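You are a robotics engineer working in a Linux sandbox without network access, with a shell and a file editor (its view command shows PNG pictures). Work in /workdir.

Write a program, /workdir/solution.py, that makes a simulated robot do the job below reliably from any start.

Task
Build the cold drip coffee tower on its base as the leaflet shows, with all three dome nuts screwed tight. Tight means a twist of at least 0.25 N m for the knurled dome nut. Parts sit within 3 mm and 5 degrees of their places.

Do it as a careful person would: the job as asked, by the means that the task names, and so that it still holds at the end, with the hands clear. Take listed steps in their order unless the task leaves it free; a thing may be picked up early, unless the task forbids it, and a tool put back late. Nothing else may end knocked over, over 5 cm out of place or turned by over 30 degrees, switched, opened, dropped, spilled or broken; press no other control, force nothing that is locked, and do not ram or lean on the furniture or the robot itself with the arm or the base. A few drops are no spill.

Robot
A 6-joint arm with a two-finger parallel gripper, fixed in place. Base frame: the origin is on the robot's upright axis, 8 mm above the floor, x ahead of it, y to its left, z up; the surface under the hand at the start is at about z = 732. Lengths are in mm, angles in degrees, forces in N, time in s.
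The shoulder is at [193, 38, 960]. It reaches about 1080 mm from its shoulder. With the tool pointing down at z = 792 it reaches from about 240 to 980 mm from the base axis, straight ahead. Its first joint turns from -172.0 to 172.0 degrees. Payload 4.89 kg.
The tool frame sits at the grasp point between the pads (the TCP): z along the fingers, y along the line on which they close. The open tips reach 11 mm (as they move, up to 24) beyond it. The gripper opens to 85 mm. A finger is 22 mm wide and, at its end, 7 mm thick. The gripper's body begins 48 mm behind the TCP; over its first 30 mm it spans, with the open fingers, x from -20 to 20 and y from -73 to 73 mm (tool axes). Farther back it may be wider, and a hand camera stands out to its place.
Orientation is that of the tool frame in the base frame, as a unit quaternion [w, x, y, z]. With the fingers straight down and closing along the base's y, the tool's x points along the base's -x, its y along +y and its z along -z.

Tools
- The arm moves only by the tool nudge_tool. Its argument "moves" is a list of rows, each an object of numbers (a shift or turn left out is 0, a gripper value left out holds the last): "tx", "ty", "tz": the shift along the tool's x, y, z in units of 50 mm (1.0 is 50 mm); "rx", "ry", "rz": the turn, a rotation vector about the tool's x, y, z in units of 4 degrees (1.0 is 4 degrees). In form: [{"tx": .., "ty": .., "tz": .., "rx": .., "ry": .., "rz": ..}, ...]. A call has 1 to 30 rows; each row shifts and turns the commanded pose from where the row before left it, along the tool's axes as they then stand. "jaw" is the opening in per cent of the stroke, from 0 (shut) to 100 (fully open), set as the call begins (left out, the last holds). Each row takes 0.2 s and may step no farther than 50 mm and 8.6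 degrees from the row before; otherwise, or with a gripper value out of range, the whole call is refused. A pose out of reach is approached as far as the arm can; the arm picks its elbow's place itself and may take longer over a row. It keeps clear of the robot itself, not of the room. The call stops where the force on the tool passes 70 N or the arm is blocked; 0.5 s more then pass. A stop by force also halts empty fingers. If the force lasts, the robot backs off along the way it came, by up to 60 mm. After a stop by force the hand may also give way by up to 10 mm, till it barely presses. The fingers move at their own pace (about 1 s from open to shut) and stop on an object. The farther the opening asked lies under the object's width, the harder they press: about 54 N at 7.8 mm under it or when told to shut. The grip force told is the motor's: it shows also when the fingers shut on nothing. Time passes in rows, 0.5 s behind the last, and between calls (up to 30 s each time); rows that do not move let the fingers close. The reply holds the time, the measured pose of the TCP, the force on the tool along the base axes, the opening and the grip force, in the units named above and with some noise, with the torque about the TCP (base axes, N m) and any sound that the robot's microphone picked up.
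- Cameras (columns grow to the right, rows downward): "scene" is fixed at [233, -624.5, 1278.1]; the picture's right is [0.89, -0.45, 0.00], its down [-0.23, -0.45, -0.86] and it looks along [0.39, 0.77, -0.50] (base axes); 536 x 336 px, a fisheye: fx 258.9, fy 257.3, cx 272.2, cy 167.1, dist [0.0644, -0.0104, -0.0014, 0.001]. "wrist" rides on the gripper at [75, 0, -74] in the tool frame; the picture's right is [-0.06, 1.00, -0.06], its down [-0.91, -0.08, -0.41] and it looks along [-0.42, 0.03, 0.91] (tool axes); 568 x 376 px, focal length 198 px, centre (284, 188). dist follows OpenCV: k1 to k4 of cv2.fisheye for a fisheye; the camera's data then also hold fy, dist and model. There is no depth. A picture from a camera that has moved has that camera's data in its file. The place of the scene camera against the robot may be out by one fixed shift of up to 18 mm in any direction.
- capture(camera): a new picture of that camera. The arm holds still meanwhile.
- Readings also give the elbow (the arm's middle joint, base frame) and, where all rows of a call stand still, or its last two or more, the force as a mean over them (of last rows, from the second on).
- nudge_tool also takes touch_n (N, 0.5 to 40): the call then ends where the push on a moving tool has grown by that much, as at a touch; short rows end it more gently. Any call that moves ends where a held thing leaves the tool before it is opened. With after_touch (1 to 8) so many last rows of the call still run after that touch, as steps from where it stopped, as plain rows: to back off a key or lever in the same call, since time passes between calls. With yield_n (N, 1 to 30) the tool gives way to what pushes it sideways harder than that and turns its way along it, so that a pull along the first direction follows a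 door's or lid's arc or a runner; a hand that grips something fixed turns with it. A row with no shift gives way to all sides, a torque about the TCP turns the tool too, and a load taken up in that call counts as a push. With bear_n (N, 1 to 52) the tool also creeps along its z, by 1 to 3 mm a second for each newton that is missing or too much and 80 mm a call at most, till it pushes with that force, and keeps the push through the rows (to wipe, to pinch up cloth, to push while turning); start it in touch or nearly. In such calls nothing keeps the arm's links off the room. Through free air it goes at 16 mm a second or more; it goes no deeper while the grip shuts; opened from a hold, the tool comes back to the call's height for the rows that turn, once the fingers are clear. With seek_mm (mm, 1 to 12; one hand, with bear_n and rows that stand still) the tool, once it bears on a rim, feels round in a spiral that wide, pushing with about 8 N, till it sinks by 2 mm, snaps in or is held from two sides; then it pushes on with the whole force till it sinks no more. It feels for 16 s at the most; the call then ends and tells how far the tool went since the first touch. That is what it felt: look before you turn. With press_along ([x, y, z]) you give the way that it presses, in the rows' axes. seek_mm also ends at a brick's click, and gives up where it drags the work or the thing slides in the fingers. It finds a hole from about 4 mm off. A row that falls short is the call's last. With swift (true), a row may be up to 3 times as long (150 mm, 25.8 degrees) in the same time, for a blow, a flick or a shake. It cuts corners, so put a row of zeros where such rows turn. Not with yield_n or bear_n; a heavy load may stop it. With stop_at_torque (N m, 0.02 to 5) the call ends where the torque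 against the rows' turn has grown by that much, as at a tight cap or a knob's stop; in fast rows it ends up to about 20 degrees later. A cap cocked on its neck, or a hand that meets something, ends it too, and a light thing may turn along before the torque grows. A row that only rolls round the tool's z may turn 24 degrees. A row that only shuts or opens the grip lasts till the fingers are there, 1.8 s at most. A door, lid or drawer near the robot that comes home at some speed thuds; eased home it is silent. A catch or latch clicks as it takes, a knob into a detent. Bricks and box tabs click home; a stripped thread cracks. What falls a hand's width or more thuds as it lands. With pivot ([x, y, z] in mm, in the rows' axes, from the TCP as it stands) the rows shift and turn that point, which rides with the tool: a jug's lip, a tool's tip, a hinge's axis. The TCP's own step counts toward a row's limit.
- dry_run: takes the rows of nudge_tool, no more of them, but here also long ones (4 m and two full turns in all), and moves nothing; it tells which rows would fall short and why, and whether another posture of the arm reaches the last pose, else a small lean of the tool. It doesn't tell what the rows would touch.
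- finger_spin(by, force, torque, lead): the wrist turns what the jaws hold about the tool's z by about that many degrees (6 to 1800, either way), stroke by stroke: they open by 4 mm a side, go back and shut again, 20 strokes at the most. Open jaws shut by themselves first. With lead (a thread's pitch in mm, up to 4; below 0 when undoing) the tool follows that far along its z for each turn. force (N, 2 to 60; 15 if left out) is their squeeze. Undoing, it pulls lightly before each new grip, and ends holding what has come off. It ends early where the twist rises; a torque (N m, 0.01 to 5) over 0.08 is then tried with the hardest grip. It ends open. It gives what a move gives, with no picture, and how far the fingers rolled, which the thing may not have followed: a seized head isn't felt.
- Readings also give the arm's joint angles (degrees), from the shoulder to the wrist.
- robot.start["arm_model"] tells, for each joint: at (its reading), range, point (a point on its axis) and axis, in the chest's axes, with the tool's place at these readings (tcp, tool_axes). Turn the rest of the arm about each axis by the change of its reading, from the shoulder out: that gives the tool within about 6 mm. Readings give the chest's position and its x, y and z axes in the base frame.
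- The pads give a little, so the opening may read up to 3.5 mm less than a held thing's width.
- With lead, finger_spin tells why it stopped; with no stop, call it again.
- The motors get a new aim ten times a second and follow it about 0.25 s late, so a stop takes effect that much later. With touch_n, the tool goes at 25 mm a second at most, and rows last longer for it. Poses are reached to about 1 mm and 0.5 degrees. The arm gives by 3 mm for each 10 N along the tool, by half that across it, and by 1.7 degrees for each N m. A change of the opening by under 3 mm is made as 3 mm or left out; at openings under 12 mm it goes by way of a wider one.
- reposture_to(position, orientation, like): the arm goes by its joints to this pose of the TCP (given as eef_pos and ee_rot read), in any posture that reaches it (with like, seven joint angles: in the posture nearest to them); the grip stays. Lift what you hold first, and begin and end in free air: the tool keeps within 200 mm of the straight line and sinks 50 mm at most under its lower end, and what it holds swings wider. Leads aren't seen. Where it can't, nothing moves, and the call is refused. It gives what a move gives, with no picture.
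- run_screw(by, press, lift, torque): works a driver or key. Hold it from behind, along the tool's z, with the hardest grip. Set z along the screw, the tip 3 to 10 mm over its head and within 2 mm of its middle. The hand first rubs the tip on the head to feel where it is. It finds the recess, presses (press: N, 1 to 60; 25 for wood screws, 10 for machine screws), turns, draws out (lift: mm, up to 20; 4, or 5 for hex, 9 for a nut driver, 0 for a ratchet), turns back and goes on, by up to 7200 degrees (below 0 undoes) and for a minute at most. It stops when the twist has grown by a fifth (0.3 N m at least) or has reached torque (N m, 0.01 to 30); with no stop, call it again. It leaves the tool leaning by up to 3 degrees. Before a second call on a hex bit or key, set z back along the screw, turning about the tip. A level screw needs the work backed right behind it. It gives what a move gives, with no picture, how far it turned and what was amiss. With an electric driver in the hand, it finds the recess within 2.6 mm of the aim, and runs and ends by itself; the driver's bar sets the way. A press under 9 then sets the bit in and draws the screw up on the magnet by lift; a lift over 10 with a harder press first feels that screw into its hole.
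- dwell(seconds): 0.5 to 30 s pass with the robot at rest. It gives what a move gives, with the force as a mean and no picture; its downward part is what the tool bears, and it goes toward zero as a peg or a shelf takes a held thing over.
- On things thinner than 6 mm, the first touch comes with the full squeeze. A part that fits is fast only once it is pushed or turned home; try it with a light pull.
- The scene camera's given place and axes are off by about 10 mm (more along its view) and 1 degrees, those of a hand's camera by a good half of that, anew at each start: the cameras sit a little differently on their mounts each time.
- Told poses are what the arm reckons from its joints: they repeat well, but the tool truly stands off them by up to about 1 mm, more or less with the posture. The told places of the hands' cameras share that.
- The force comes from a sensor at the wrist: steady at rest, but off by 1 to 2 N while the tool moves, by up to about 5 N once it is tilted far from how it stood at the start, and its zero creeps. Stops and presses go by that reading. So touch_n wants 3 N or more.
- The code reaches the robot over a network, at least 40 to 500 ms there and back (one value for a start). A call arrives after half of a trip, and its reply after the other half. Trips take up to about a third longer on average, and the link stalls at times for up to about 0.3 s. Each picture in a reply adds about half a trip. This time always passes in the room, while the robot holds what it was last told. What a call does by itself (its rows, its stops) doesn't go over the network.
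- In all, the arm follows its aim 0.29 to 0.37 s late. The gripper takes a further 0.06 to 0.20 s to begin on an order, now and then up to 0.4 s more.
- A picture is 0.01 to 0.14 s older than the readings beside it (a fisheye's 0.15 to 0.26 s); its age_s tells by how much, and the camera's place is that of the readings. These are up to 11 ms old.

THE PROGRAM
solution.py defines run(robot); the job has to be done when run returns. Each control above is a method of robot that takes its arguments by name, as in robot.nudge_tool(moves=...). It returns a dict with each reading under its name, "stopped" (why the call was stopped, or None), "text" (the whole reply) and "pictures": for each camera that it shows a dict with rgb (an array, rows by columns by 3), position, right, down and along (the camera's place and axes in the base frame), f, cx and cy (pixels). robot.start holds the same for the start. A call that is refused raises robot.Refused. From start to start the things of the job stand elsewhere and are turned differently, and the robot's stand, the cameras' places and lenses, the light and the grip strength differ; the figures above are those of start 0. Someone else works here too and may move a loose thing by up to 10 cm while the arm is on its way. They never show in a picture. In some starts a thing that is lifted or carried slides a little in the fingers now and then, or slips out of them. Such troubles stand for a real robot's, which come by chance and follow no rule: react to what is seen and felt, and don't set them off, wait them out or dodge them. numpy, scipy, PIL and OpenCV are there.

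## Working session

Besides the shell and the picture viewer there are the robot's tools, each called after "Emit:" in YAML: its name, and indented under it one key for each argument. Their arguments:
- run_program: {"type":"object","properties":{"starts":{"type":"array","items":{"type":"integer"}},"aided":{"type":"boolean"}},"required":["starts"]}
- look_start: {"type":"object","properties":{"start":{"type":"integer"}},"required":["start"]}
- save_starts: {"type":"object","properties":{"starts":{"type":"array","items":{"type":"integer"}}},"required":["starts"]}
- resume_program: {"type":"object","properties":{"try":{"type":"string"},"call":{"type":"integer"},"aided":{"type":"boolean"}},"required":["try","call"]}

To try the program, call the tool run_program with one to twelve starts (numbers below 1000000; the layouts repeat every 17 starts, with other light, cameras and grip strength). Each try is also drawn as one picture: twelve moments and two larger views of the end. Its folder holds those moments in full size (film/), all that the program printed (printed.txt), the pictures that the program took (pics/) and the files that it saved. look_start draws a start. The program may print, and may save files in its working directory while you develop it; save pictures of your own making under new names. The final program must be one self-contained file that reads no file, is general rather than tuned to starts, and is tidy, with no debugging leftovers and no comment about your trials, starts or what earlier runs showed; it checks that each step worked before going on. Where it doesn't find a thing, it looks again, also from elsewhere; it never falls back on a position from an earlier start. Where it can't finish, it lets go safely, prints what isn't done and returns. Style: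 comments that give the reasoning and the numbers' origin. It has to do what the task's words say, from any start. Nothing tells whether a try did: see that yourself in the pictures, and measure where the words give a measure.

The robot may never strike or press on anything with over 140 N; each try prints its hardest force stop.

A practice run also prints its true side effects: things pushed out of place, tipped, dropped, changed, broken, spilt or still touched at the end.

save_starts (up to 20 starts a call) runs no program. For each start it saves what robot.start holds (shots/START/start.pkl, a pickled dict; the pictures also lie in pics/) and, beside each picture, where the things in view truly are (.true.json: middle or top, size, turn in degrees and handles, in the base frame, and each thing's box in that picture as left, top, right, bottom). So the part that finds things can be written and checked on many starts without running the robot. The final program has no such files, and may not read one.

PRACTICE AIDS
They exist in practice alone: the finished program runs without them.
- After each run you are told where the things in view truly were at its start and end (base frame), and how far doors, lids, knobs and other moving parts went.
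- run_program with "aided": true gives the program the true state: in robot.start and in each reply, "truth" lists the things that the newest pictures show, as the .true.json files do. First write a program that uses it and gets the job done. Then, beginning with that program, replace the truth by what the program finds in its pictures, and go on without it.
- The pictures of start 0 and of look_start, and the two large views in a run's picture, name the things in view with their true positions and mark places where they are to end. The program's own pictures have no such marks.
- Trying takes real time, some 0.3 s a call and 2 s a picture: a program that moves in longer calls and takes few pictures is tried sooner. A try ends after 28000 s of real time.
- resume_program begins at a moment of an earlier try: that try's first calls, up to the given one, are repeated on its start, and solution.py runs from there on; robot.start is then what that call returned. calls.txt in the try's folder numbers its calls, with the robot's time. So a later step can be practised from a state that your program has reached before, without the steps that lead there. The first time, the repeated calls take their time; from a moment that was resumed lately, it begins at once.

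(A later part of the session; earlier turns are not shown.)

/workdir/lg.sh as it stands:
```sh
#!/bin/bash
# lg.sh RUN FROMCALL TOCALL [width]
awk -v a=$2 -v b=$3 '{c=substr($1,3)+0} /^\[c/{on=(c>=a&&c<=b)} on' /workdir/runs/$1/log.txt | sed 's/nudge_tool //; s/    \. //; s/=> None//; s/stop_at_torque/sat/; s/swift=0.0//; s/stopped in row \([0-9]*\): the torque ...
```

```bash
cd /workdir && ./lg.sh 042_start151 495 560 200
```

```text
[c495 p152 t1180] moves=2 jaw=52.88 -> [762.1 -247.9 972.6] F [-1.6 -1.3 0.5] T [0.18 -0.21 0.02] o 44.8 0.0 
[c496 p152 t1182] moves=6 -> [762.3 -247.9 1007.0] F [-0.9 -1.0 0.4] T [0.14 -0.12 0.01] o 44.8 0.1 
[c497 p152 t1187] moves=20 -> [762.9 -248.1 1023.5] F [-1.4 -1.5 0.7] T [0.18 -0.19 0.01] o 44.8 0.0 
[c499 p153 t1191] moves=14 -> [757.0 -245.8 1022.5] F [-1.1 -1.2 0.3] T [0.15 -0.12 0.1] o 44.8 0.2 
[c500 p154 t1191] recheck_base => True base@[ 820.21 -204.99 737.51] lean0.0 yaw-22.81 err[0.2 0. 0.5] tilt0 m0.74
[c500 p154 t1191] seen? dome nut@[ 763.17 -248.26 943.62] lean0.2 err[ 0.2 -0.3 1.6] tilt0 m0.75
[c500 p154 t1191] on_tower => dome nut@[ 763.17 -248.26 943.62] lean0.2 err[ 0.2 -0.3 1.6] tilt0 rel [-33.17 -57.24 190.67] off [-0.2 -0.01 1.05]
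[c500 p154 t1191] add_part 
[c500 p154 t1191] MARK add_part 500 built 11
[c500 p154 t1191] plan => (33.56 grip(h-55 t45 w26.4) -12.81) 
[c501 p154 t1197] moves=2 jaw=49.8 -> [757.1 -245.8 1022.5] F [-1.5 -1.3 0.4] T [0.16 -0.18 0.12] o 42.0 0.0 
[c502 p154 t1202] moves=21 -> [971.5 -76.4 805.3] F [-1.4 -1.1 1.2] T [0.14 -0.17 0.04] o 42.0 0.0 
[c504 p155 t1208] moves=24 -> [1052.0 -70.6 878.3] F [-1.7 -0.5 -0.6] T [-0.03 -0.17 0.31] o 42.0 0.0 
[c505 p156 t1208] seen? dome nut@[1062.18 -84.49 737.58] lean0.0 err[0.2 0.5 0.6] tilt0 m0.62
[c505 p156 t1208] locate => dome nut@[1062.18 -84.49 737.58] lean0.0 err[0.2 0.5 0.6] tilt0 
[c505 p156 t1208] forget_gone => () 
[c506 p156 t1211] moves=6 -> [1057.0 -76.6 793.4] F [-1.5 -0.3 -0.4] T [-0.03 -0.15 0.28] o 42.0 0.0 
[c507 p156 t1213] moves=7 touch_n=5.0 -> [1056.8 -76.9 764.5] F [-1.6 -0.1 0.0] T [-0.02 -0.12 0.28] o 42.0 0.0 
[c508 p157 t1213] seen? dome nut@[1061.72 -84.44 737.81] lean0.0 err[-0.3 0.6 0.8] tilt0 m0.87
[c508 p157 t1213] locate => dome nut@[1061.72 -84.44 737.81] lean0.0 err[-0.3 0.6 0.8] tilt0 
[c509 p157 t1216] moves=2 jaw=0.0 -> [1056.7 -76.9 764.8] F [-1.9 -0.7 -0.1] T [-0.02 -0.15 0.29] o 26.7 87.6 
[c510 p158 t1216] as_gripped (dome nut@[1062.1 -84.55 737.58] lean0.0 err[0.1 0.5 0.6] tilt0 grip(h-55 t45 w26.4)) => dome nut@[1062.17 -84.56 737.58] lean0.0 err[0.2 0.4 0.6] tilt0 
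[c511 p158 t1219] moves=8 -> [1056.9 -76.8 794.6] F [-2.0 -0.5 -1.3] T [-0.05 -0.2 0.32] o 26.7 86.1 
[c512 p159 t1219] check_hold => view dome nut@[1062.1 -84.02 767.33] lean1.8 err[0.1 1. 1.3] tilt0 m0.71 intool [13. 0.1 25.6]
[c512 p159 t1219] take => True grip(h-55 t45 w26.4)
[c512 p159 t1219] MARK put 512 built 11
[c513 p159 t1221] moves=21 -> [1054.4 -76.6 946.5] F [-1.9 -0.9 -1.4] T [-0.06 -0.24 0.33] o 0.0 35.2 stopped in row 7: the held thing left the tool; the commanded pose is now the measured one {'the f
[c513 p159 t1221] !! put Setback: stopped on the way: stopped in row 7: the held thing left the tool; the commanded pose is now the measured one
[c513 p159 t1221] !! add_part Setback: stopped on the way: stopped in row 7: the held thing left the tool; the commanded pose is now the measured one
[c514 p159 t1224] moves=8 -> [1045.4 -75.5 1006.5] F [-1.3 0.0 -0.5] T [-0.08 -0.13 0.23] o 0.0 68.7 
[c514 p159 t1224] back_off 
[c515 p159 t1230] moves=29 -> [399.8 -366.8 1040.4] F [-1.1 -1.6 0.3] T [0.22 -0.14 0.02] o 0.0 68.6 
[c517 p160 t1234] moves=10 -> [487.8 -257.9 1040.4] F [-1.2 -2.4 0.9] T [0.32 -0.17 0.03] o 0.0 69.2 
[c519 p161 t1237] moves=9 -> [542.2 -129.9 1040.2] F [-0.5 -1.5 1.2] T [0.19 -0.09 0.02] o 0.0 69.1 
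[c521 p162 t1241] moves=14 -> [560.0 7.5 1040.5] F [-1.1 -1.8 1.2] T [0.25 -0.15 0.03] o 0.0 68.9 
[c523 p163 t1244] moves=9 -> [538.1 145.8 1040.7] F [-1.1 -1.5 0.3] T [0.2 -0.15 0.02] o 0.0 68.4 
[c525 p164 t1249] moves=14 -> [813.5 200.4 1039.7] F [-1.6 -1.1 0.5] T [0.12 -0.21 0.03] o 0.0 68.8 
[c527 p165 t1252] moves=12 -> [839.9 -1.2 1039.0] F [-1.7 -1.1 0.9] T [0.14 -0.22 0.03] o 0.0 68.6 
[c529 p166 t1257] moves=18 -> [735.0 -390.7 1039.0] F [-1.7 -0.8 1.3] T [0.1 -0.22 0.03] o 0.0 68.3 
[c531 p167 t1261] moves=12 -> [610.2 -551.8 1039.8] F [-1.5 -1.6 1.0] T [0.22 -0.19 0.04] o 0.0 68.6 
[c533 p168 t1267] moves=21 -> [820.0 -204.3 1026.1] F [-1.3 -1.7 1.0] T [0.24 -0.17 0.03] o 0.0 68.8 
[c535 p169 t1270] moves=11 -> [819.9 -204.8 1027.1] F [-1.5 -1.6 0.5] T [0.22 -0.2 0.04] o 0.0 68.8 
[c537 p170 t1274] moves=10 -> [782.0 -123.0 1027.6] F [-1.4 -0.8 0.2] T [0.09 -0.14 0.2] o 0.0 69.0 
[c539 p171 t1277] moves=11 -> [733.4 -181.4 1027.7] F [-1.6 -0.9 -0.1] T [0.09 -0.19 0.16] o 0.0 69.1 
[c541 p172 t1281] moves=11 -> [746.7 -256.3 1027.5] F [-1.2 -1.2 0.1] T [0.14 -0.11 0.01] o 0.0 68.7 
[c543 p173 t1284] moves=11 -> [820.3 -205.1 1027.2] F [-1.8 -2.0 0.3] T [0.27 -0.27 0.02] o 0.0 68.3 
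[c545 p174 t1288] moves=12 -> [820.4 -205.1 1027.5] F [-1.6 -1.8 0.5] T [0.23 -0.22 0.02] o 0.0 68.7 
[c547 p175 t1292] moves=11 -> [820.6 -205.1 1027.7] F [-1.2 -1.4 0.5] T [0.18 -0.15 0.03] o 0.0 67.9 
[c548 p176 t1292] recheck_base => True base@[ 820.2 -204.71 737.55] lean0.0 yaw-22.96 err[0.2 0.3 0.5] tilt0 m0.77
[c548 p176 t1292] survey (1) => (17) 
 base base@[ 820.2 -204.71 737.55] lean0.0 yaw-22.96 err[0.2 0.3 0.5] tilt0 k1.081 mount [ 3.89 -1.31 -4.71 0.07 -0.11 0.22]
[c549 p176 t1315] moves=30 -> [811.8 -134.1 1025.5] F [-0.6 -1.6 1.2] T [0.22 -0.07 0.03] o 0.0 69.0 
[c550 p176 t1316] moves=2 -> [811.4 -134.1 1023.6] F [-0.6 -1.6 0.1] T [0.21 -0.09 0.04] o 0.0 68.3 
[c552 p177 t1321] moves=14 -> [805.7 -132.6 1022.2] F [-1.1 -1.0 0.0] T [0.11 -0.13 0.08] o 0.0 68.4 
[c553 p178 t1321] recheck_base => True base@[ 820.29 -204.86 737.46] lean0.0 yaw-22.78 err[0.3 0.1 0.5] tilt0 m0.82
[c553 p178 t1321] seen? dome nut@[ 811.5 -134.13 943.65] lean0.0 err[-73.5 98.9 1.6] tilt0 m0.17
[c553 p178 t1321] on_tower 
[c553 p178 t1321] forget_gone => () 
[c554 p178 t1331] moves=22 -> [972.5 -52.4 817.6] F [-1.7 -2.2 0.9] T [0.3 -0.23 0.04] o 0.0 68.4 
[c556 p179 t1335] moves=14 -> [1017.4 -50.8 847.5] F [-1.5 -1.4 -0.1] T [0.17 -0.2 0.14] o 0.0 68.5 
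[c557 p180 t1335] seen? dome nut@[1135.88 -65.19 737.43] lean0.0 err[8.9 0.8 6.4] tilt90 m0.48
[c557 p180 t1335] identify => () 
[c558 p180 t1342] moves=24 -> [942.6 241.7 807.9] F [-1.2 -1.7 1.2] T [0.24 -0.17 0.04] o 0.0 68.7 
[c560 p181 t1346] moves=14 -> [987.3 258.3 807.1] F [-1.4 -1.8 0.1] T [0.23 -0.18 0.13] o 0.0 68.4 
```

```bash
cd /workdir && ./lg.sh 042_start151 560 645 220 | grep -v moves=; ./lg.sh 042_start151 575 600 200
```

```text
[c561 p182 t1346] seen? dome nut@[1007.92 259.46 737.32] lean0.0 err[-119.1 325.5 6.3] tilt90 m0.55
[c561 p182 t1346] identify => ((0.55 dome nut@[1007.92 259.46 737.32] lean0.0 err[-119.1 325.5 6.3] tilt90)) 
[c565 p184 t1358] seen? dome nut@[ 936.07 -156.24 750.77] lean90.0 err[ 51.1 76.8 -191.2] tilt0 m0.17
[c565 p184 t1358] identify => () 
[c570 p186 t1374] seen? dome nut@[901.33 246.86 737.48] lean0.0 err[ 16.3 479.9 -204.5] tilt0 m0.07
[c570 p186 t1374] identify => () 
[c570 p186 t1374] seek_lost => (dome nut@[1007.92 259.46 737.32] lean0.0 err[ 122.9 492.5 -204.7] tilt0) 
[c570 p186 t1374] find_parts 
 lid@[ 663.12 -142.21 737.43] lean0.0 err[1.1 0.8 0.4] tilt0
 water vessel@[908.21 180.17 737.35] lean0.0 err[0.2 1.2 0.4] tilt0
 dome nut@[1007.92 259.46 737.32] lean0.0 err[ 122.9 492.5 -204.7] tilt0
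[c570 p186 t1374] MARK add_part 570 built 11
[c570 p186 t1374] plan => (17.63 grip(h5 t18 w26.4) -12.78) 
[c575 p188 t1390] seen? dome nut@[1007.93 259.54 737.28] lean0.0 err[ 122.9 492.5 -204.7] tilt0 m0.58
[c575 p188 t1390] locate => dome nut@[1007.93 259.54 737.28] lean0.0 err[ 122.9 492.5 -204.7] tilt0 
[c575 p188 t1390] forget_gone => () 
[c578 p189 t1395] seen? dome nut@[1007.82 259.32 737.32] lean0.0 err[ 122.8 492.3 -204.7] tilt0 m0.55
[c578 p189 t1395] locate => dome nut@[1007.82 259.32 737.32] lean0.0 err[ 122.8 492.3 -204.7] tilt0 
[c580 p190 t1397] as_gripped (dome nut@[1007.93 259.56 737.28] lean0.0 err[ 122.9 492.6 -204.7] tilt0 grip(h5 t18 w26.4)) => dome nut@[1007.9 259.6 737.28] lean0.0 err[ 122.9 492.6 -204.7] tilt0 
[c582 p191 t1400] check_hold => view dome nut@[1008.16 259.6 764.82] lean0.2 err[ 123.2 492.6 -177.2] tilt0 m0.33 intool [ 4.6 -0.1 30.4]
[c582 p191 t1400] take => True grip(h5 t18 w26.4)
[c582 p191 t1400] MARK put 582 built 11
[c584 p192 t1407] check_hold => view dome nut@[ 811.52 -133.53 991.91] lean2.2 err[-73.5 99.5 49.9] tilt0 m0.36 intool [ 1.7 -0. 23.1]
[c584 p192 t1407] recheck_base => True base@[ 820.38 -204.57 737.46] lean0.0 yaw-23.10 err[0.4 0.4 0.5] tilt0 m0.82
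[c586 p193 t1409] check_hold => view dome nut@[ 812.1 -133.66 962.84] lean0.1 err[-72.9 99.3 20.8] tilt0 m0.30 intool [ 3.2 -0. 28.2]
[c586 p193 t1409] recheck_base => True base@[ 820.23 -204.8 737.45] lean0.0 yaw-23.16 err[0.2 0.2 0.5] tilt0 m0.87
[c590 p193 t1418] lower => 0.49 
[c590 p193 t1418] insert (-12.78 [0. 0. 0.] 5) => 0.49 
[c590 p193 t1418] put => True 
[c596 p195 t1429] recheck_base => True base@[ 819.9 -204.59 737.46] lean0.0 yaw-23.24 err[-0.1 0.4 0.5] tilt0 m0.77
[c596 p195 t1429] seen? dome nut@[ 811.2 -133.67 942.43] lean0.1 err[-73.8 99.3 0.4] tilt0 m0.49
[c596 p195 t1429] on_tower => dome nut@[ 811.2 -133.67 942.43] lean0.1 err[-73.8 99.3 0.4] tilt0 rel [-33.29 57.04 189.61] off [-0.34 0.01 -0.1 ]
[c596 p195 t1429] MARK screw_down 596 built 11
[c636 p195 t1594] screw_down => 0 
[c643 p197 t1610] recheck_base => True base@[ 820.13 -204.6 737.46] lean0.0 yaw-22.91 err[0.1 0.4 0.5] tilt0 m0.78
[c643 p197 t1610] seen? dome nut@[ 811.48 -133.37 943.67] lean0.1 err[-73.5 99.6 1.7] tilt0 m0.55
[c643 p197 t1610] on_tower => dome nut@[ 811.48 -133.37 943.67] lean0.1 err[-73.5 99.6 1.7] tilt0 rel [-33. 57.52 190.76] off [0.15 0.37 1.15]
[c643 p197 t1610] !! add_part Setback: the dome nut does not sit in its place
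[c644 p197 t1617] back_off 
[c575 p188 t1390] seen? dome nut@[1007.93 259.54 737.28] lean0.0 err[ 122.9 492.5 -204.7] tilt0 m0.58
[c575 p188 t1390] locate => dome nut@[1007.93 259.54 737.28] lean0.0 err[ 122.9 492.5 -204.7] tilt0 
[c575 p188 t1390] forget_gone => () 
[c576 p188 t1392] moves=3 -> [1003.2 259.5 794.5] F [-1.8 -1.3 -0.3] T [0.16 -0.25 0.11] o 42.0 0.2 
[c577 p188 t1395] moves=7 touch_n=5.0 -> [1003.0 259.2 765.0] F [-1.2 -1.4 0.1] T [0.19 -0.17 0.11] o 42.0 0.0 
[c578 p189 t1395] seen? dome nut@[1007.82 259.32 737.32] lean0.0 err[ 122.8 492.3 -204.7] tilt0 m0.55
[c578 p189 t1395] locate => dome nut@[1007.82 259.32 737.32] lean0.0 err[ 122.8 492.3 -204.7] tilt0 
[c579 p189 t1397] moves=2 jaw=0.0 -> [1003.0 259.1 765.1] F [-1.1 -1.0 -0.1] T [0.13 -0.11 0.1] o 27.6 86.9 
[c580 p190 t1397] as_gripped (dome nut@[1007.93 259.56 737.28] lean0.0 err[ 122.9 492.6 -204.7] tilt0 grip(h5 t18 w26.4)) => dome nut@[1007.9 259.6 737.28] lean0.0 err[ 122.9 492.6 -204.7] tilt0 
[c581 p190 t1400] moves=8 -> [1003.3 259.1 795.2] F [-1.3 -1.3 -0.9] T [0.16 -0.19 0.1] o 27.6 86.4 
[c582 p191 t1400] check_hold => view dome nut@[1008.16 259.6 764.82] lean0.2 err[ 123.2 492.6 -177.2] tilt0 m0.33 intool [ 4.6 -0.1 30.4]
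[c582 p191 t1400] take => True grip(h5 t18 w26.4)
[c582 p191 t1400] MARK put 582 built 11
[c583 p191 t1407] moves=26 -> [806.1 -132.4 1014.4] F [-0.8 -1.1 -0.3] T [0.14 -0.08 0.12] o 27.6 86.7 
[c584 p192 t1407] check_hold => view dome nut@[ 811.52 -133.53 991.91] lean2.2 err[-73.5 99.5 49.9] tilt0 m0.36 intool [ 1.7 -0. 23.1]
[c584 p192 t1407] recheck_base => True base@[ 820.38 -204.57 737.46] lean0.0 yaw-23.10 err[0.4 0.4 0.5] tilt0 m0.82
[c585 p192 t1409] moves=4 -> [807.6 -132.7 990.8] F [-0.7 -0.8 0.7] T [0.1 -0.04 0.1] o 27.6 87.0 
[c586 p193 t1409] check_hold => view dome nut@[ 812.1 -133.66 962.84] lean0.1 err[-72.9 99.3 20.8] tilt0 m0.30 intool [ 3.2 -0. 28.2]
[c586 p193 t1409] recheck_base => True base@[ 820.23 -204.8 737.45] lean0.0 yaw-23.16 err[0.2 0.2 0.5] tilt0 m0.87
[c587 p193 t1411] moves=3 -> [807.4 -132.8 990.0] F [-0.9 -0.9 0.1] T [0.09 -0.09 0.11] o 27.6 86.7 
[c588 p193 t1414] moves=9 touch_n=5.0 -> [807.5 -133.1 980.7] F [-2.0 -1.0 0.6] T [0.07 -0.2 0.11] o 27.6 86.3 
[c589 p193 t1415] moves=3 touch_n=5.0 -> [807.1 -133.4 975.0] F [-1.8 -1.5 0.2] T [0.15 -0.13 0.11] o 27.6 87.0 
[c590 p193 t1418] moves=11 touch_n=5.0 -> [807.1 -133.1 971.0] F [-0.6 -1.2 0.9] T [0.13 -0.14 0.1] o 27.6 86.4 TOUCH 8
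[c590 p193 t1418] lower => 0.49 
[c590 p193 t1418] insert (-12.78 [0. 0. 0.] 5) => 0.49 
[c590 p193 t1418] put => True 
[c591 p193 t1419] moves=2 jaw=43.01 -> [807.1 -133.1 971.0] F [-1.2 -1.3 0.3] T [0.16 -0.16 0.12] o 36.4 0.0 
[c592 p193 t1421] moves=5 -> [806.7 -133.0 1002.6] F [-0.8 -1.2 -0.4] T [0.13 -0.12 0.1] o 36.4 0.1 
[c593 p193 t1425] moves=14 -> [811.7 -134.1 1022.2] F [-1.6 -1.4 0.3] T [0.19 -0.21 0.03] o 36.4 0.0 
[c595 p194 t1429] moves=14 -> [804.7 -132.6 1021.9] F [-0.8 -1.3 0.5] T [0.17 -0.09 0.12] o 36.4 0.0 
[c596 p195 t1429] recheck_base => True base@[ 819.9 -204.59 737.46] lean0.0 yaw-23.24 err[-0.1 0.4 0.5] tilt0 m0.77
[c596 p195 t1429] seen? dome nut@[ 811.2 -133.67 942.43] lean0.1 err[-73.8 99.3 0.4] tilt0 m0.49
[c596 p195 t1429] on_tower => dome nut@[ 811.2 -133.67 942.43] lean0.1 err[-73.8 99.3 0.4] tilt0 rel [-33.29 57.04 189.61] off [-0.34 0.01 -0.1 ]
[c596 p195 t1429] MARK screw_down 596 built 11
[c597 p195 t1435] moves=2 jaw=41.57 -> [804.7 -132.6 1021.8] F [-1.0 -1.4 0.5] T [0.17 -0.11 0.13] o 36.4 0.1 
[c598 p195 t1441] moves=22 -> [811.3 -133.6 997.6] F [-1.2 -1.7 0.6] T [0.23 -0.16 0.05] o 36.4 0.0 
[c599 p195 t1443] moves=7 touch_n=5.0 -> [811.5 -133.6 970.7] F [-1.1 -1.3 1.0] T [0.18 -0.15 0.05] o 36.4 0.0 
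[c600 p195 t1446] moves=2 jaw=23.69 -> [811.3 -133.8 970.9] F [-1.4 -1.5 0.6] T [0.2 -0.19 0.05] o 27.2 52.2 
```

```bash
cd /workdir && cat off.py; cat src/a_shapes.py | sed -n 1,230p
```

```text
import pickle,glob,time,sys,os
import numpy as np
np.set_printoptions(suppress=True,linewidth=200,precision=2)
open('/workdir/tmp/core.py','w').write(''.join(open(f).read() for f in sorted(glob.glob('/workdir/src/[a-y]_*.py'))));exec(compile(open('/workdir/tmp/core.py').read(),'/workdir/tmp/core.py','exec'))
from mont import mont
NAMES={'drip flask':FLASK,'tower shelf':SHELF,'coffee cylinder':CYLINDER,'ceramic filter':FILTER,'drip spreader':SPREADER,'tower pillar':PILLAR,'knurled dome nut':NUT,'water vessel':VESSEL,'tower lid':LID,'tower base':BASE}
def loadviews(d,error=None):
    v=pickle.load(open(d+'/views.pkl','rb'));m=Mount()
    if error is not None: m.error=error;m.known=True
    return [View(p,m,p['tcp'],p['R'],p['opening']) for p in v if 'fy' not in p],v
def draw(view,bodies,K=3,crop=None,others=()):
    im=cv2.resize(view.rgb,None,fx=K,fy=K,interpolation=cv2.INTER_CUBIC)
    for b in bodies:
        for u in view.pixels(view.edges_of(b,others)[0]): cv2.circle(im,tuple(((u+.5)*K).astype(int)),0 if K<3 else 1,(0,255,0),-1)
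    c,_=cv2.findContours(cv2.resize(view.free.astype(np.uint8),None,fx=K,fy=K,interpolation=0),cv2.RETR_LIST,cv2.CHAIN_APPROX_NONE);cv2.drawContours(im,c,-1,(255,0,0))
    if crop:
        u=np.clip((view.pixels(bodies[0].middle)*K).astype(int),crop*K,np.array(im.shape[1::-1])-crop*K);im=im[u[1]-crop*K:u[1]+crop*K,u[0]-crop*K:u[0]+crop*K]
    return im
from PIL import Image
_SH={s.name:s for s in LEAFLET_ORDER+[BASE]}
def unpack(x):
    if isinstance(x, tuple) and x and isinstance(x[0], str):
        if x[0] == 'BODY': return Body(_SH[x[1]], *x[2:])
        if x[0] == 'ARR': return np.array(x[1]).reshape(x[2])
    if isinstance(x, (list, tuple)): return type(x)(unpack(y) for y in x)
    return x
class Fake:
    start=pickle.load(open('/workdir/shots/0/start.pkl','rb'))
class Run:
    def __init__(s,name):
        s.d=sorted(glob.glob('/workdir/runs/'+name+'*'),key=len)[0];s.meta=pickle.load(open(s.d+'/meta.pkl','rb'))
        s.mount=Mount();s.mount.error=unpack(s.meta[-1]['state']['mount']);s.mount.known=True
    def view(s,i):
        p=dict(s.meta[i]);p['rgb']=np.array(Image.open(sorted(glob.glob(s.d+'/pics/*_wrist.png'),key=lambda f:(len(f),f))[-len(s.meta):][i]).convert('RGB'))
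        return View(p,s.mount,p['tcp'],p['R'],p['opening'])
    def job(s,i):
        j=Job(Fake());j.arm.mount=s.mount;p=s.meta[i]
        for k,v in p['state'].items():
            if k!='mount': setattr(j,k,unpack(v))
        j.arm.tcp,j.arm.tool,j.arm.opening=p['tcp'],p['R'],p['opening']
        return j
    def truth(s,i,name=''):
        return [o for o in s.meta[i]['truth'] or [] if name in o['name']]
"""Builds the cold drip coffee tower in the order of its leaflet.

Everything is found with the wrist camera, whose mount is first calibrated from
the pictures themselves. The kit's parts are turned shapes of known proportions,
so their rims and outlines are fitted to the edges in the pictures: on the bench,
in the fingers and on the tower. Lengths are in mm, angles in degrees.
"""
import functools
import itertools

import cv2
import numpy as np
from scipy.optimize import least_squares
from scipy.spatial.transform import Rotation

UP = np.array([0.0, 0.0, 1.0])


def unit(v):
    return v / (np.linalg.norm(v, axis=-1, keepdims=True) + 1e-12)


def turn(vector):
    """Rotation matrix of a rotation vector."""
    return Rotation.from_rotvec(vector, degrees=True).as_matrix()


def turn_vector(matrix):
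    return Rotation.from_matrix(matrix).as_rotvec(degrees=True)


def level(bearing):
    """Level unit vector(s) at a bearing from the x axis."""
    a = np.radians(bearing)
    return np.stack([np.cos(a), np.sin(a), 0 * a], -1)


def bearing_of(v):
    return np.degrees(np.arctan2(v[1], v[0]))


def wrap(angle, period=360):
    return (angle + period / 2) % period - period / 2


def apart(a, b):
    """Distance as seen from above."""
    return float(np.hypot(a[0] - b[0], a[1] - b[1]))


# --------------------------------------------------------------------------
# The kit. Sizes are triangulated from close pictures and hold for a base plate
# 160 mm across; the whole kit is scaled by what the plate measures.
# --------------------------------------------------------------------------

ROD_CIRCLE = 66.0
ROD_TOP = 203.5
SPOKES = level(np.array([0.0, 120.0, 240.0]))


def hidden(points, eye, tubes):
    """Which points lie behind upright tubes (x, y, inner r, outer r, z0, z1)."""
    way = unit(eye - points)
    start = (points + 0.7 * way)[:, None]
    x, y, inner, outer, z0, z1 = tubes.T
    rise = np.where(np.abs(way[:, 2:]) < 1e-6, 1e-6, way[:, 2:])
    ta, tb = (z0 + 0.2 - start[..., 2]) / rise, (z1 - 0.2 - start[..., 2]) / rise
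    t0, t1 = np.maximum(np.minimum(ta, tb), 0), np.maximum(ta, tb)
    t1 = np.minimum(t1, np.linalg.norm(eye - points, axis=1)[:, None])
    dx, dy = start[..., 0] - x, start[..., 1] - y
    wx, wy = way[:, :1], way[:, 1:2]
    nearest = np.clip(-(dx * wx + dy * wy) / (wx ** 2 + wy ** 2 + 1e-12), t0, t1)
    r0, r1, least = (np.hypot(dx + t * wx, dy + t * wy) for t in (t0, t1, nearest))
    return ((t1 > t0) & (least < outer - 0.2) & (np.maximum(r0, r1) > inner + 0.2)).any(1)


class Shape:
    """A part about its own upright axis, with z = 0 at its foot.

    hub describes what lies round that axis, spoke what lies round each of the
    three rod places. Each has rims (r, z); walls (r, z0, z1) and balls (r, z)
    whose outline shows; and tubes (inner r, outer r, z0, z1), opaque or of glass.
    """

    def __init__(self, name, height, radius, hub, spoke=None, arm_edges=()):
        self.name, self.height, self.radius = name, height, radius
        self.round = spoke is None
        groups = [(np.zeros(3), hub)]
        if spoke:
            groups += [(ROD_CIRCLE * s, spoke) for s in SPOKES]

        def gather(key, width):
            rows = [(*at[:2], *row) for at, group in groups for row in group.get(key, ())]
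            return np.array(rows, float).reshape(-1, width + 2)

        self.rims, self.walls = gather("rims", 2), gather("walls", 3)
        self.balls, self.tubes = gather("balls", 2), gather("tubes", 4)
        self.bulk = np.vstack([self.tubes, gather("glass", 4)] + [
            (*(out * along)[:2], 0, side, 0, z) for along in SPOKES
            for start, end, side, z in arm_edges if side > 0 for out in np.linspace(start, end, 3)])
        points, tangents = [], []
        for x, y, r, z in self.rims:
            out = level(np.linspace(0, 360, int(np.clip(2.5 * r, 16, 72)), endpoint=False))
            points.append([x, y, z] + r * out)
            tangents.append(np.cross(UP, out))
        for along, (start, end, side, z) in itertools.product(SPOKES, arm_edges):
            run = np.linspace(start, end, 7)[:, None] * along
            points.append(run + side * np.cross(UP, along) + z * UP)
            tangents.append(np.tile(along, (7, 1)))
        self.points, self.tangents = np.vstack(points), np.vstack(tangents)

    def outline(self, eye):
        """Points and tangents of the edges that such an eye sees."""
        points, tangents = [self.points], [self.tangents]
        for x, y, r, z0, z1 in self.walls:
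            distance = apart(eye, (x, y))
            if distance > 1.3 * r:
                heights = np.arange(z0 + 1.5, z1, 3.0)[:, None] * UP
                for side in np.degrees(np.arccos(r / distance)) * np.array([-1, 1]):
                    out = level(bearing_of(eye - [x, y, 0]) + side)
                    points.append([x, y, 0] + r * out + heights)
                    tangents.append(np.tile(UP, (len(heights), 1)))
        for x, y, r, z in self.balls:
            sight = unit(eye - [x, y, z])
            out = turn(np.arange(0, 360, 10.0)[:, None] * sight) @ unit(np.cross(sight, UP))
            points.append([x, y, z] + r * out)
            tangents.append(np.cross(sight, out))
        points, tangents = np.vstack(points), np.vstack(tangents)
        seen = ~hidden(points, eye, self.tubes)
        return points[seen], tangents[seen]


BASE = Shape(
    "base", ROD_TOP, 80,
    dict(rims=[(80, 0), (80, 10.5), (29, 20), (33, 20)],
         tubes=[(0, 80, 0, 12), (29, 33, 12, 20)]),
    dict(rims=[(8.9, 105), (2.7, ROD_TOP)], walls=[(9, 12, 105), (4, 105, 202)],
         tubes=[(0, 9, 12, 105), (0, 4, 105, ROD_TOP)]))
FLASK = Shape(
    "flask", 66, 28,
    dict(rims=[(28, 3), (25, 3), (28, 40), (25, 40), (18.5, 54), (15.5, 54), (18.5, 66),
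               (15.5, 66)],
         walls=[(28, 0, 40), (18.5, 54, 66)], glass=[(25, 28, 0, 46), (15.5, 18.5, 46, 66)]))
SHELF = Shape(
    "shelf", 12, 78,
    dict(rims=[(22.6, 11.2), (22.6, 1), (36, 12), (36, 0)], tubes=[(22.6, 36, 0, 12)]),
    dict(rims=[(4.9, 11), (12, 12), (12, 0)], walls=[(12, 0, 12)], tubes=[(5.7, 12, 0, 12)]),
    arm_edges=[(38, 55, -8, 12), (38, 55, 8, 12)])
CYLINDER = Shape(
    "coffee cylinder", 56, 27,
    dict(rims=[(22, 3), (27, 33), (27, 38), (21.9, 38), (22, 56), (19, 56)],
         walls=[(22, 0, 33), (22, 38, 56)], tubes=[(22, 27, 33, 38)], glass=[(19, 22, 0, 56)]))
FILTER = Shape(
    "ceramic filter", 74, 18,
    dict(rims=[(18, 0), (18, 6), (2, 74)], walls=[(18, 0, 6), (3.5, 6, 71)],
         tubes=[(0, 18, 0, 6), (0, 3.5, 6, 74)]))
SPREADER = Shape(
    "drip spreader", 18, 23.5,
    dict(rims=[(15, 0), (18.4, 0), (4.2, 6), (23.4, 6), (23.4, 18), (20.4, 18), (20.4, 9), (4.2, 9)],
         walls=[(23.4, 6, 18)],
         tubes=[(15, 18.4, 0, 6), (4.2, 23.4, 6, 9), (20.4, 23.4, 9, 18)]))
PILLAR = Shape(
    "pillar", 60, 11,
    dict(rims=[(11, 0), (11, 60), (4.8, 59), (4.8, 1)], walls=[(11, 0, 60)],
         tubes=[(5.7, 11, 0, 60), (0, 10, 2, 58)]))
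NUT = Shape(
    "dome nut", 22.5, 12.3,
    dict(rims=[(4.2, 0), (12.3, 0), (12.1, 15), (10, 15)], walls=[(12.2, 0, 15)],
         balls=[(10.4, 12.1)], tubes=[(0, 12.3, 0, 15), (0, 7.5, 15, 19), (0, 1, 19, 22.5)]))
VESSEL = Shape(
    "water vessel", 75, 29,
    dict(rims=[(22, 0), (29, 12), (29, 17), (26, 17), (29, 75), (26, 75)],
         walls=[(22, 0, 12), (29, 12, 75)],
         tubes=[(0, 22, 0, 12), (0, 29, 12, 17)], glass=[(26, 29, 17, 75)]))
LID = Shape(
    "lid", 28, 30,
    dict(rims=[(25.4, 0), (30, 6), (30, 9), (28.2, 11.3), (7.7, 11.3), (9, 26), (7, 28)],
         walls=[(8.4, 15, 22)], tubes=[(0, 25.4, 0, 6), (0, 30, 6, 9), (0, 28, 9, 11.3),
                                       (0, 7.7, 11.3, 28)]))

LEAFLET_ORDER = [FLASK, SHELF, CYLINDER, FILTER, SPREADER, PILLAR, PILLAR, PILLAR, SHELF,
                 NUT, NUT, NUT, VESSEL, LID]


class Body:
    """A shape at a place (its foot), with its axes and scale."""

    def __init__(self, shape, place, axes, scale):
        self.shape, self.scale = shape, scale
        self.place, self.axes = np.array(place, float), np.array(axes, float)

    def outward(self, points):
        return self.place + self.scale * np.asarray(points, float) @ self.axes.T

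    def inward(self, points):
        return (points - self.place) @ self.axes / self.scale

    @property
    def middle(self):
        return self.outward(UP * self.shape.height / 2)

    @property
    def top(self):
        return self.posts()[:, 3].max()

    @property
    def lean(self):
        return np.degrees(np.arccos(np.clip(self.axes[2, 2], -1, 1)))

    def moved(self, shift=(0, 0, 0), by=(0, 0, 0), grow=0.0, about=None):
        about, rotation = self.place if about is None else about, turn(by)
        return Body(self.shape, about + rotation @ (self.place - about) + shift,
                    rotation @ self.axes, self.scale + grow)

    def posts(self):
        """Upright cylinders (x, y, radius, top) that cover the body."""
        rows, slant = [], np.sin(np.radians(self.lean))
        for x, y, _, r, z0, z1 in self.shape.bulk:
            for z in np.linspace(z1, z0, (self.lean > 5) + 1 + int((z1 - z0) * slant / 8)):
                at = self.outward([x, y, z])
                rows.append((at[0], at[1], r * self.scale, at[2] + r * self.scale * slant))
        return np.array(rows)


def resting(shape, place, scale, lean=0, bearing=0):
    """A body on the bench with its middle over place, its top leaning towards a bearing."""
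    axes = turn(bearing * UP) @ turn([0, lean, 0])
    lowest = (shape.bulk[:, 4:] * axes[2, 2] + shape.bulk[:, 3:4] * axes[2, 0]).min()
    foot = -axes[:, 2] * [1, 1, 0] * shape.height / 2 - lowest * UP
    return Body(shape, place + scale * foot, axes, scale)
```

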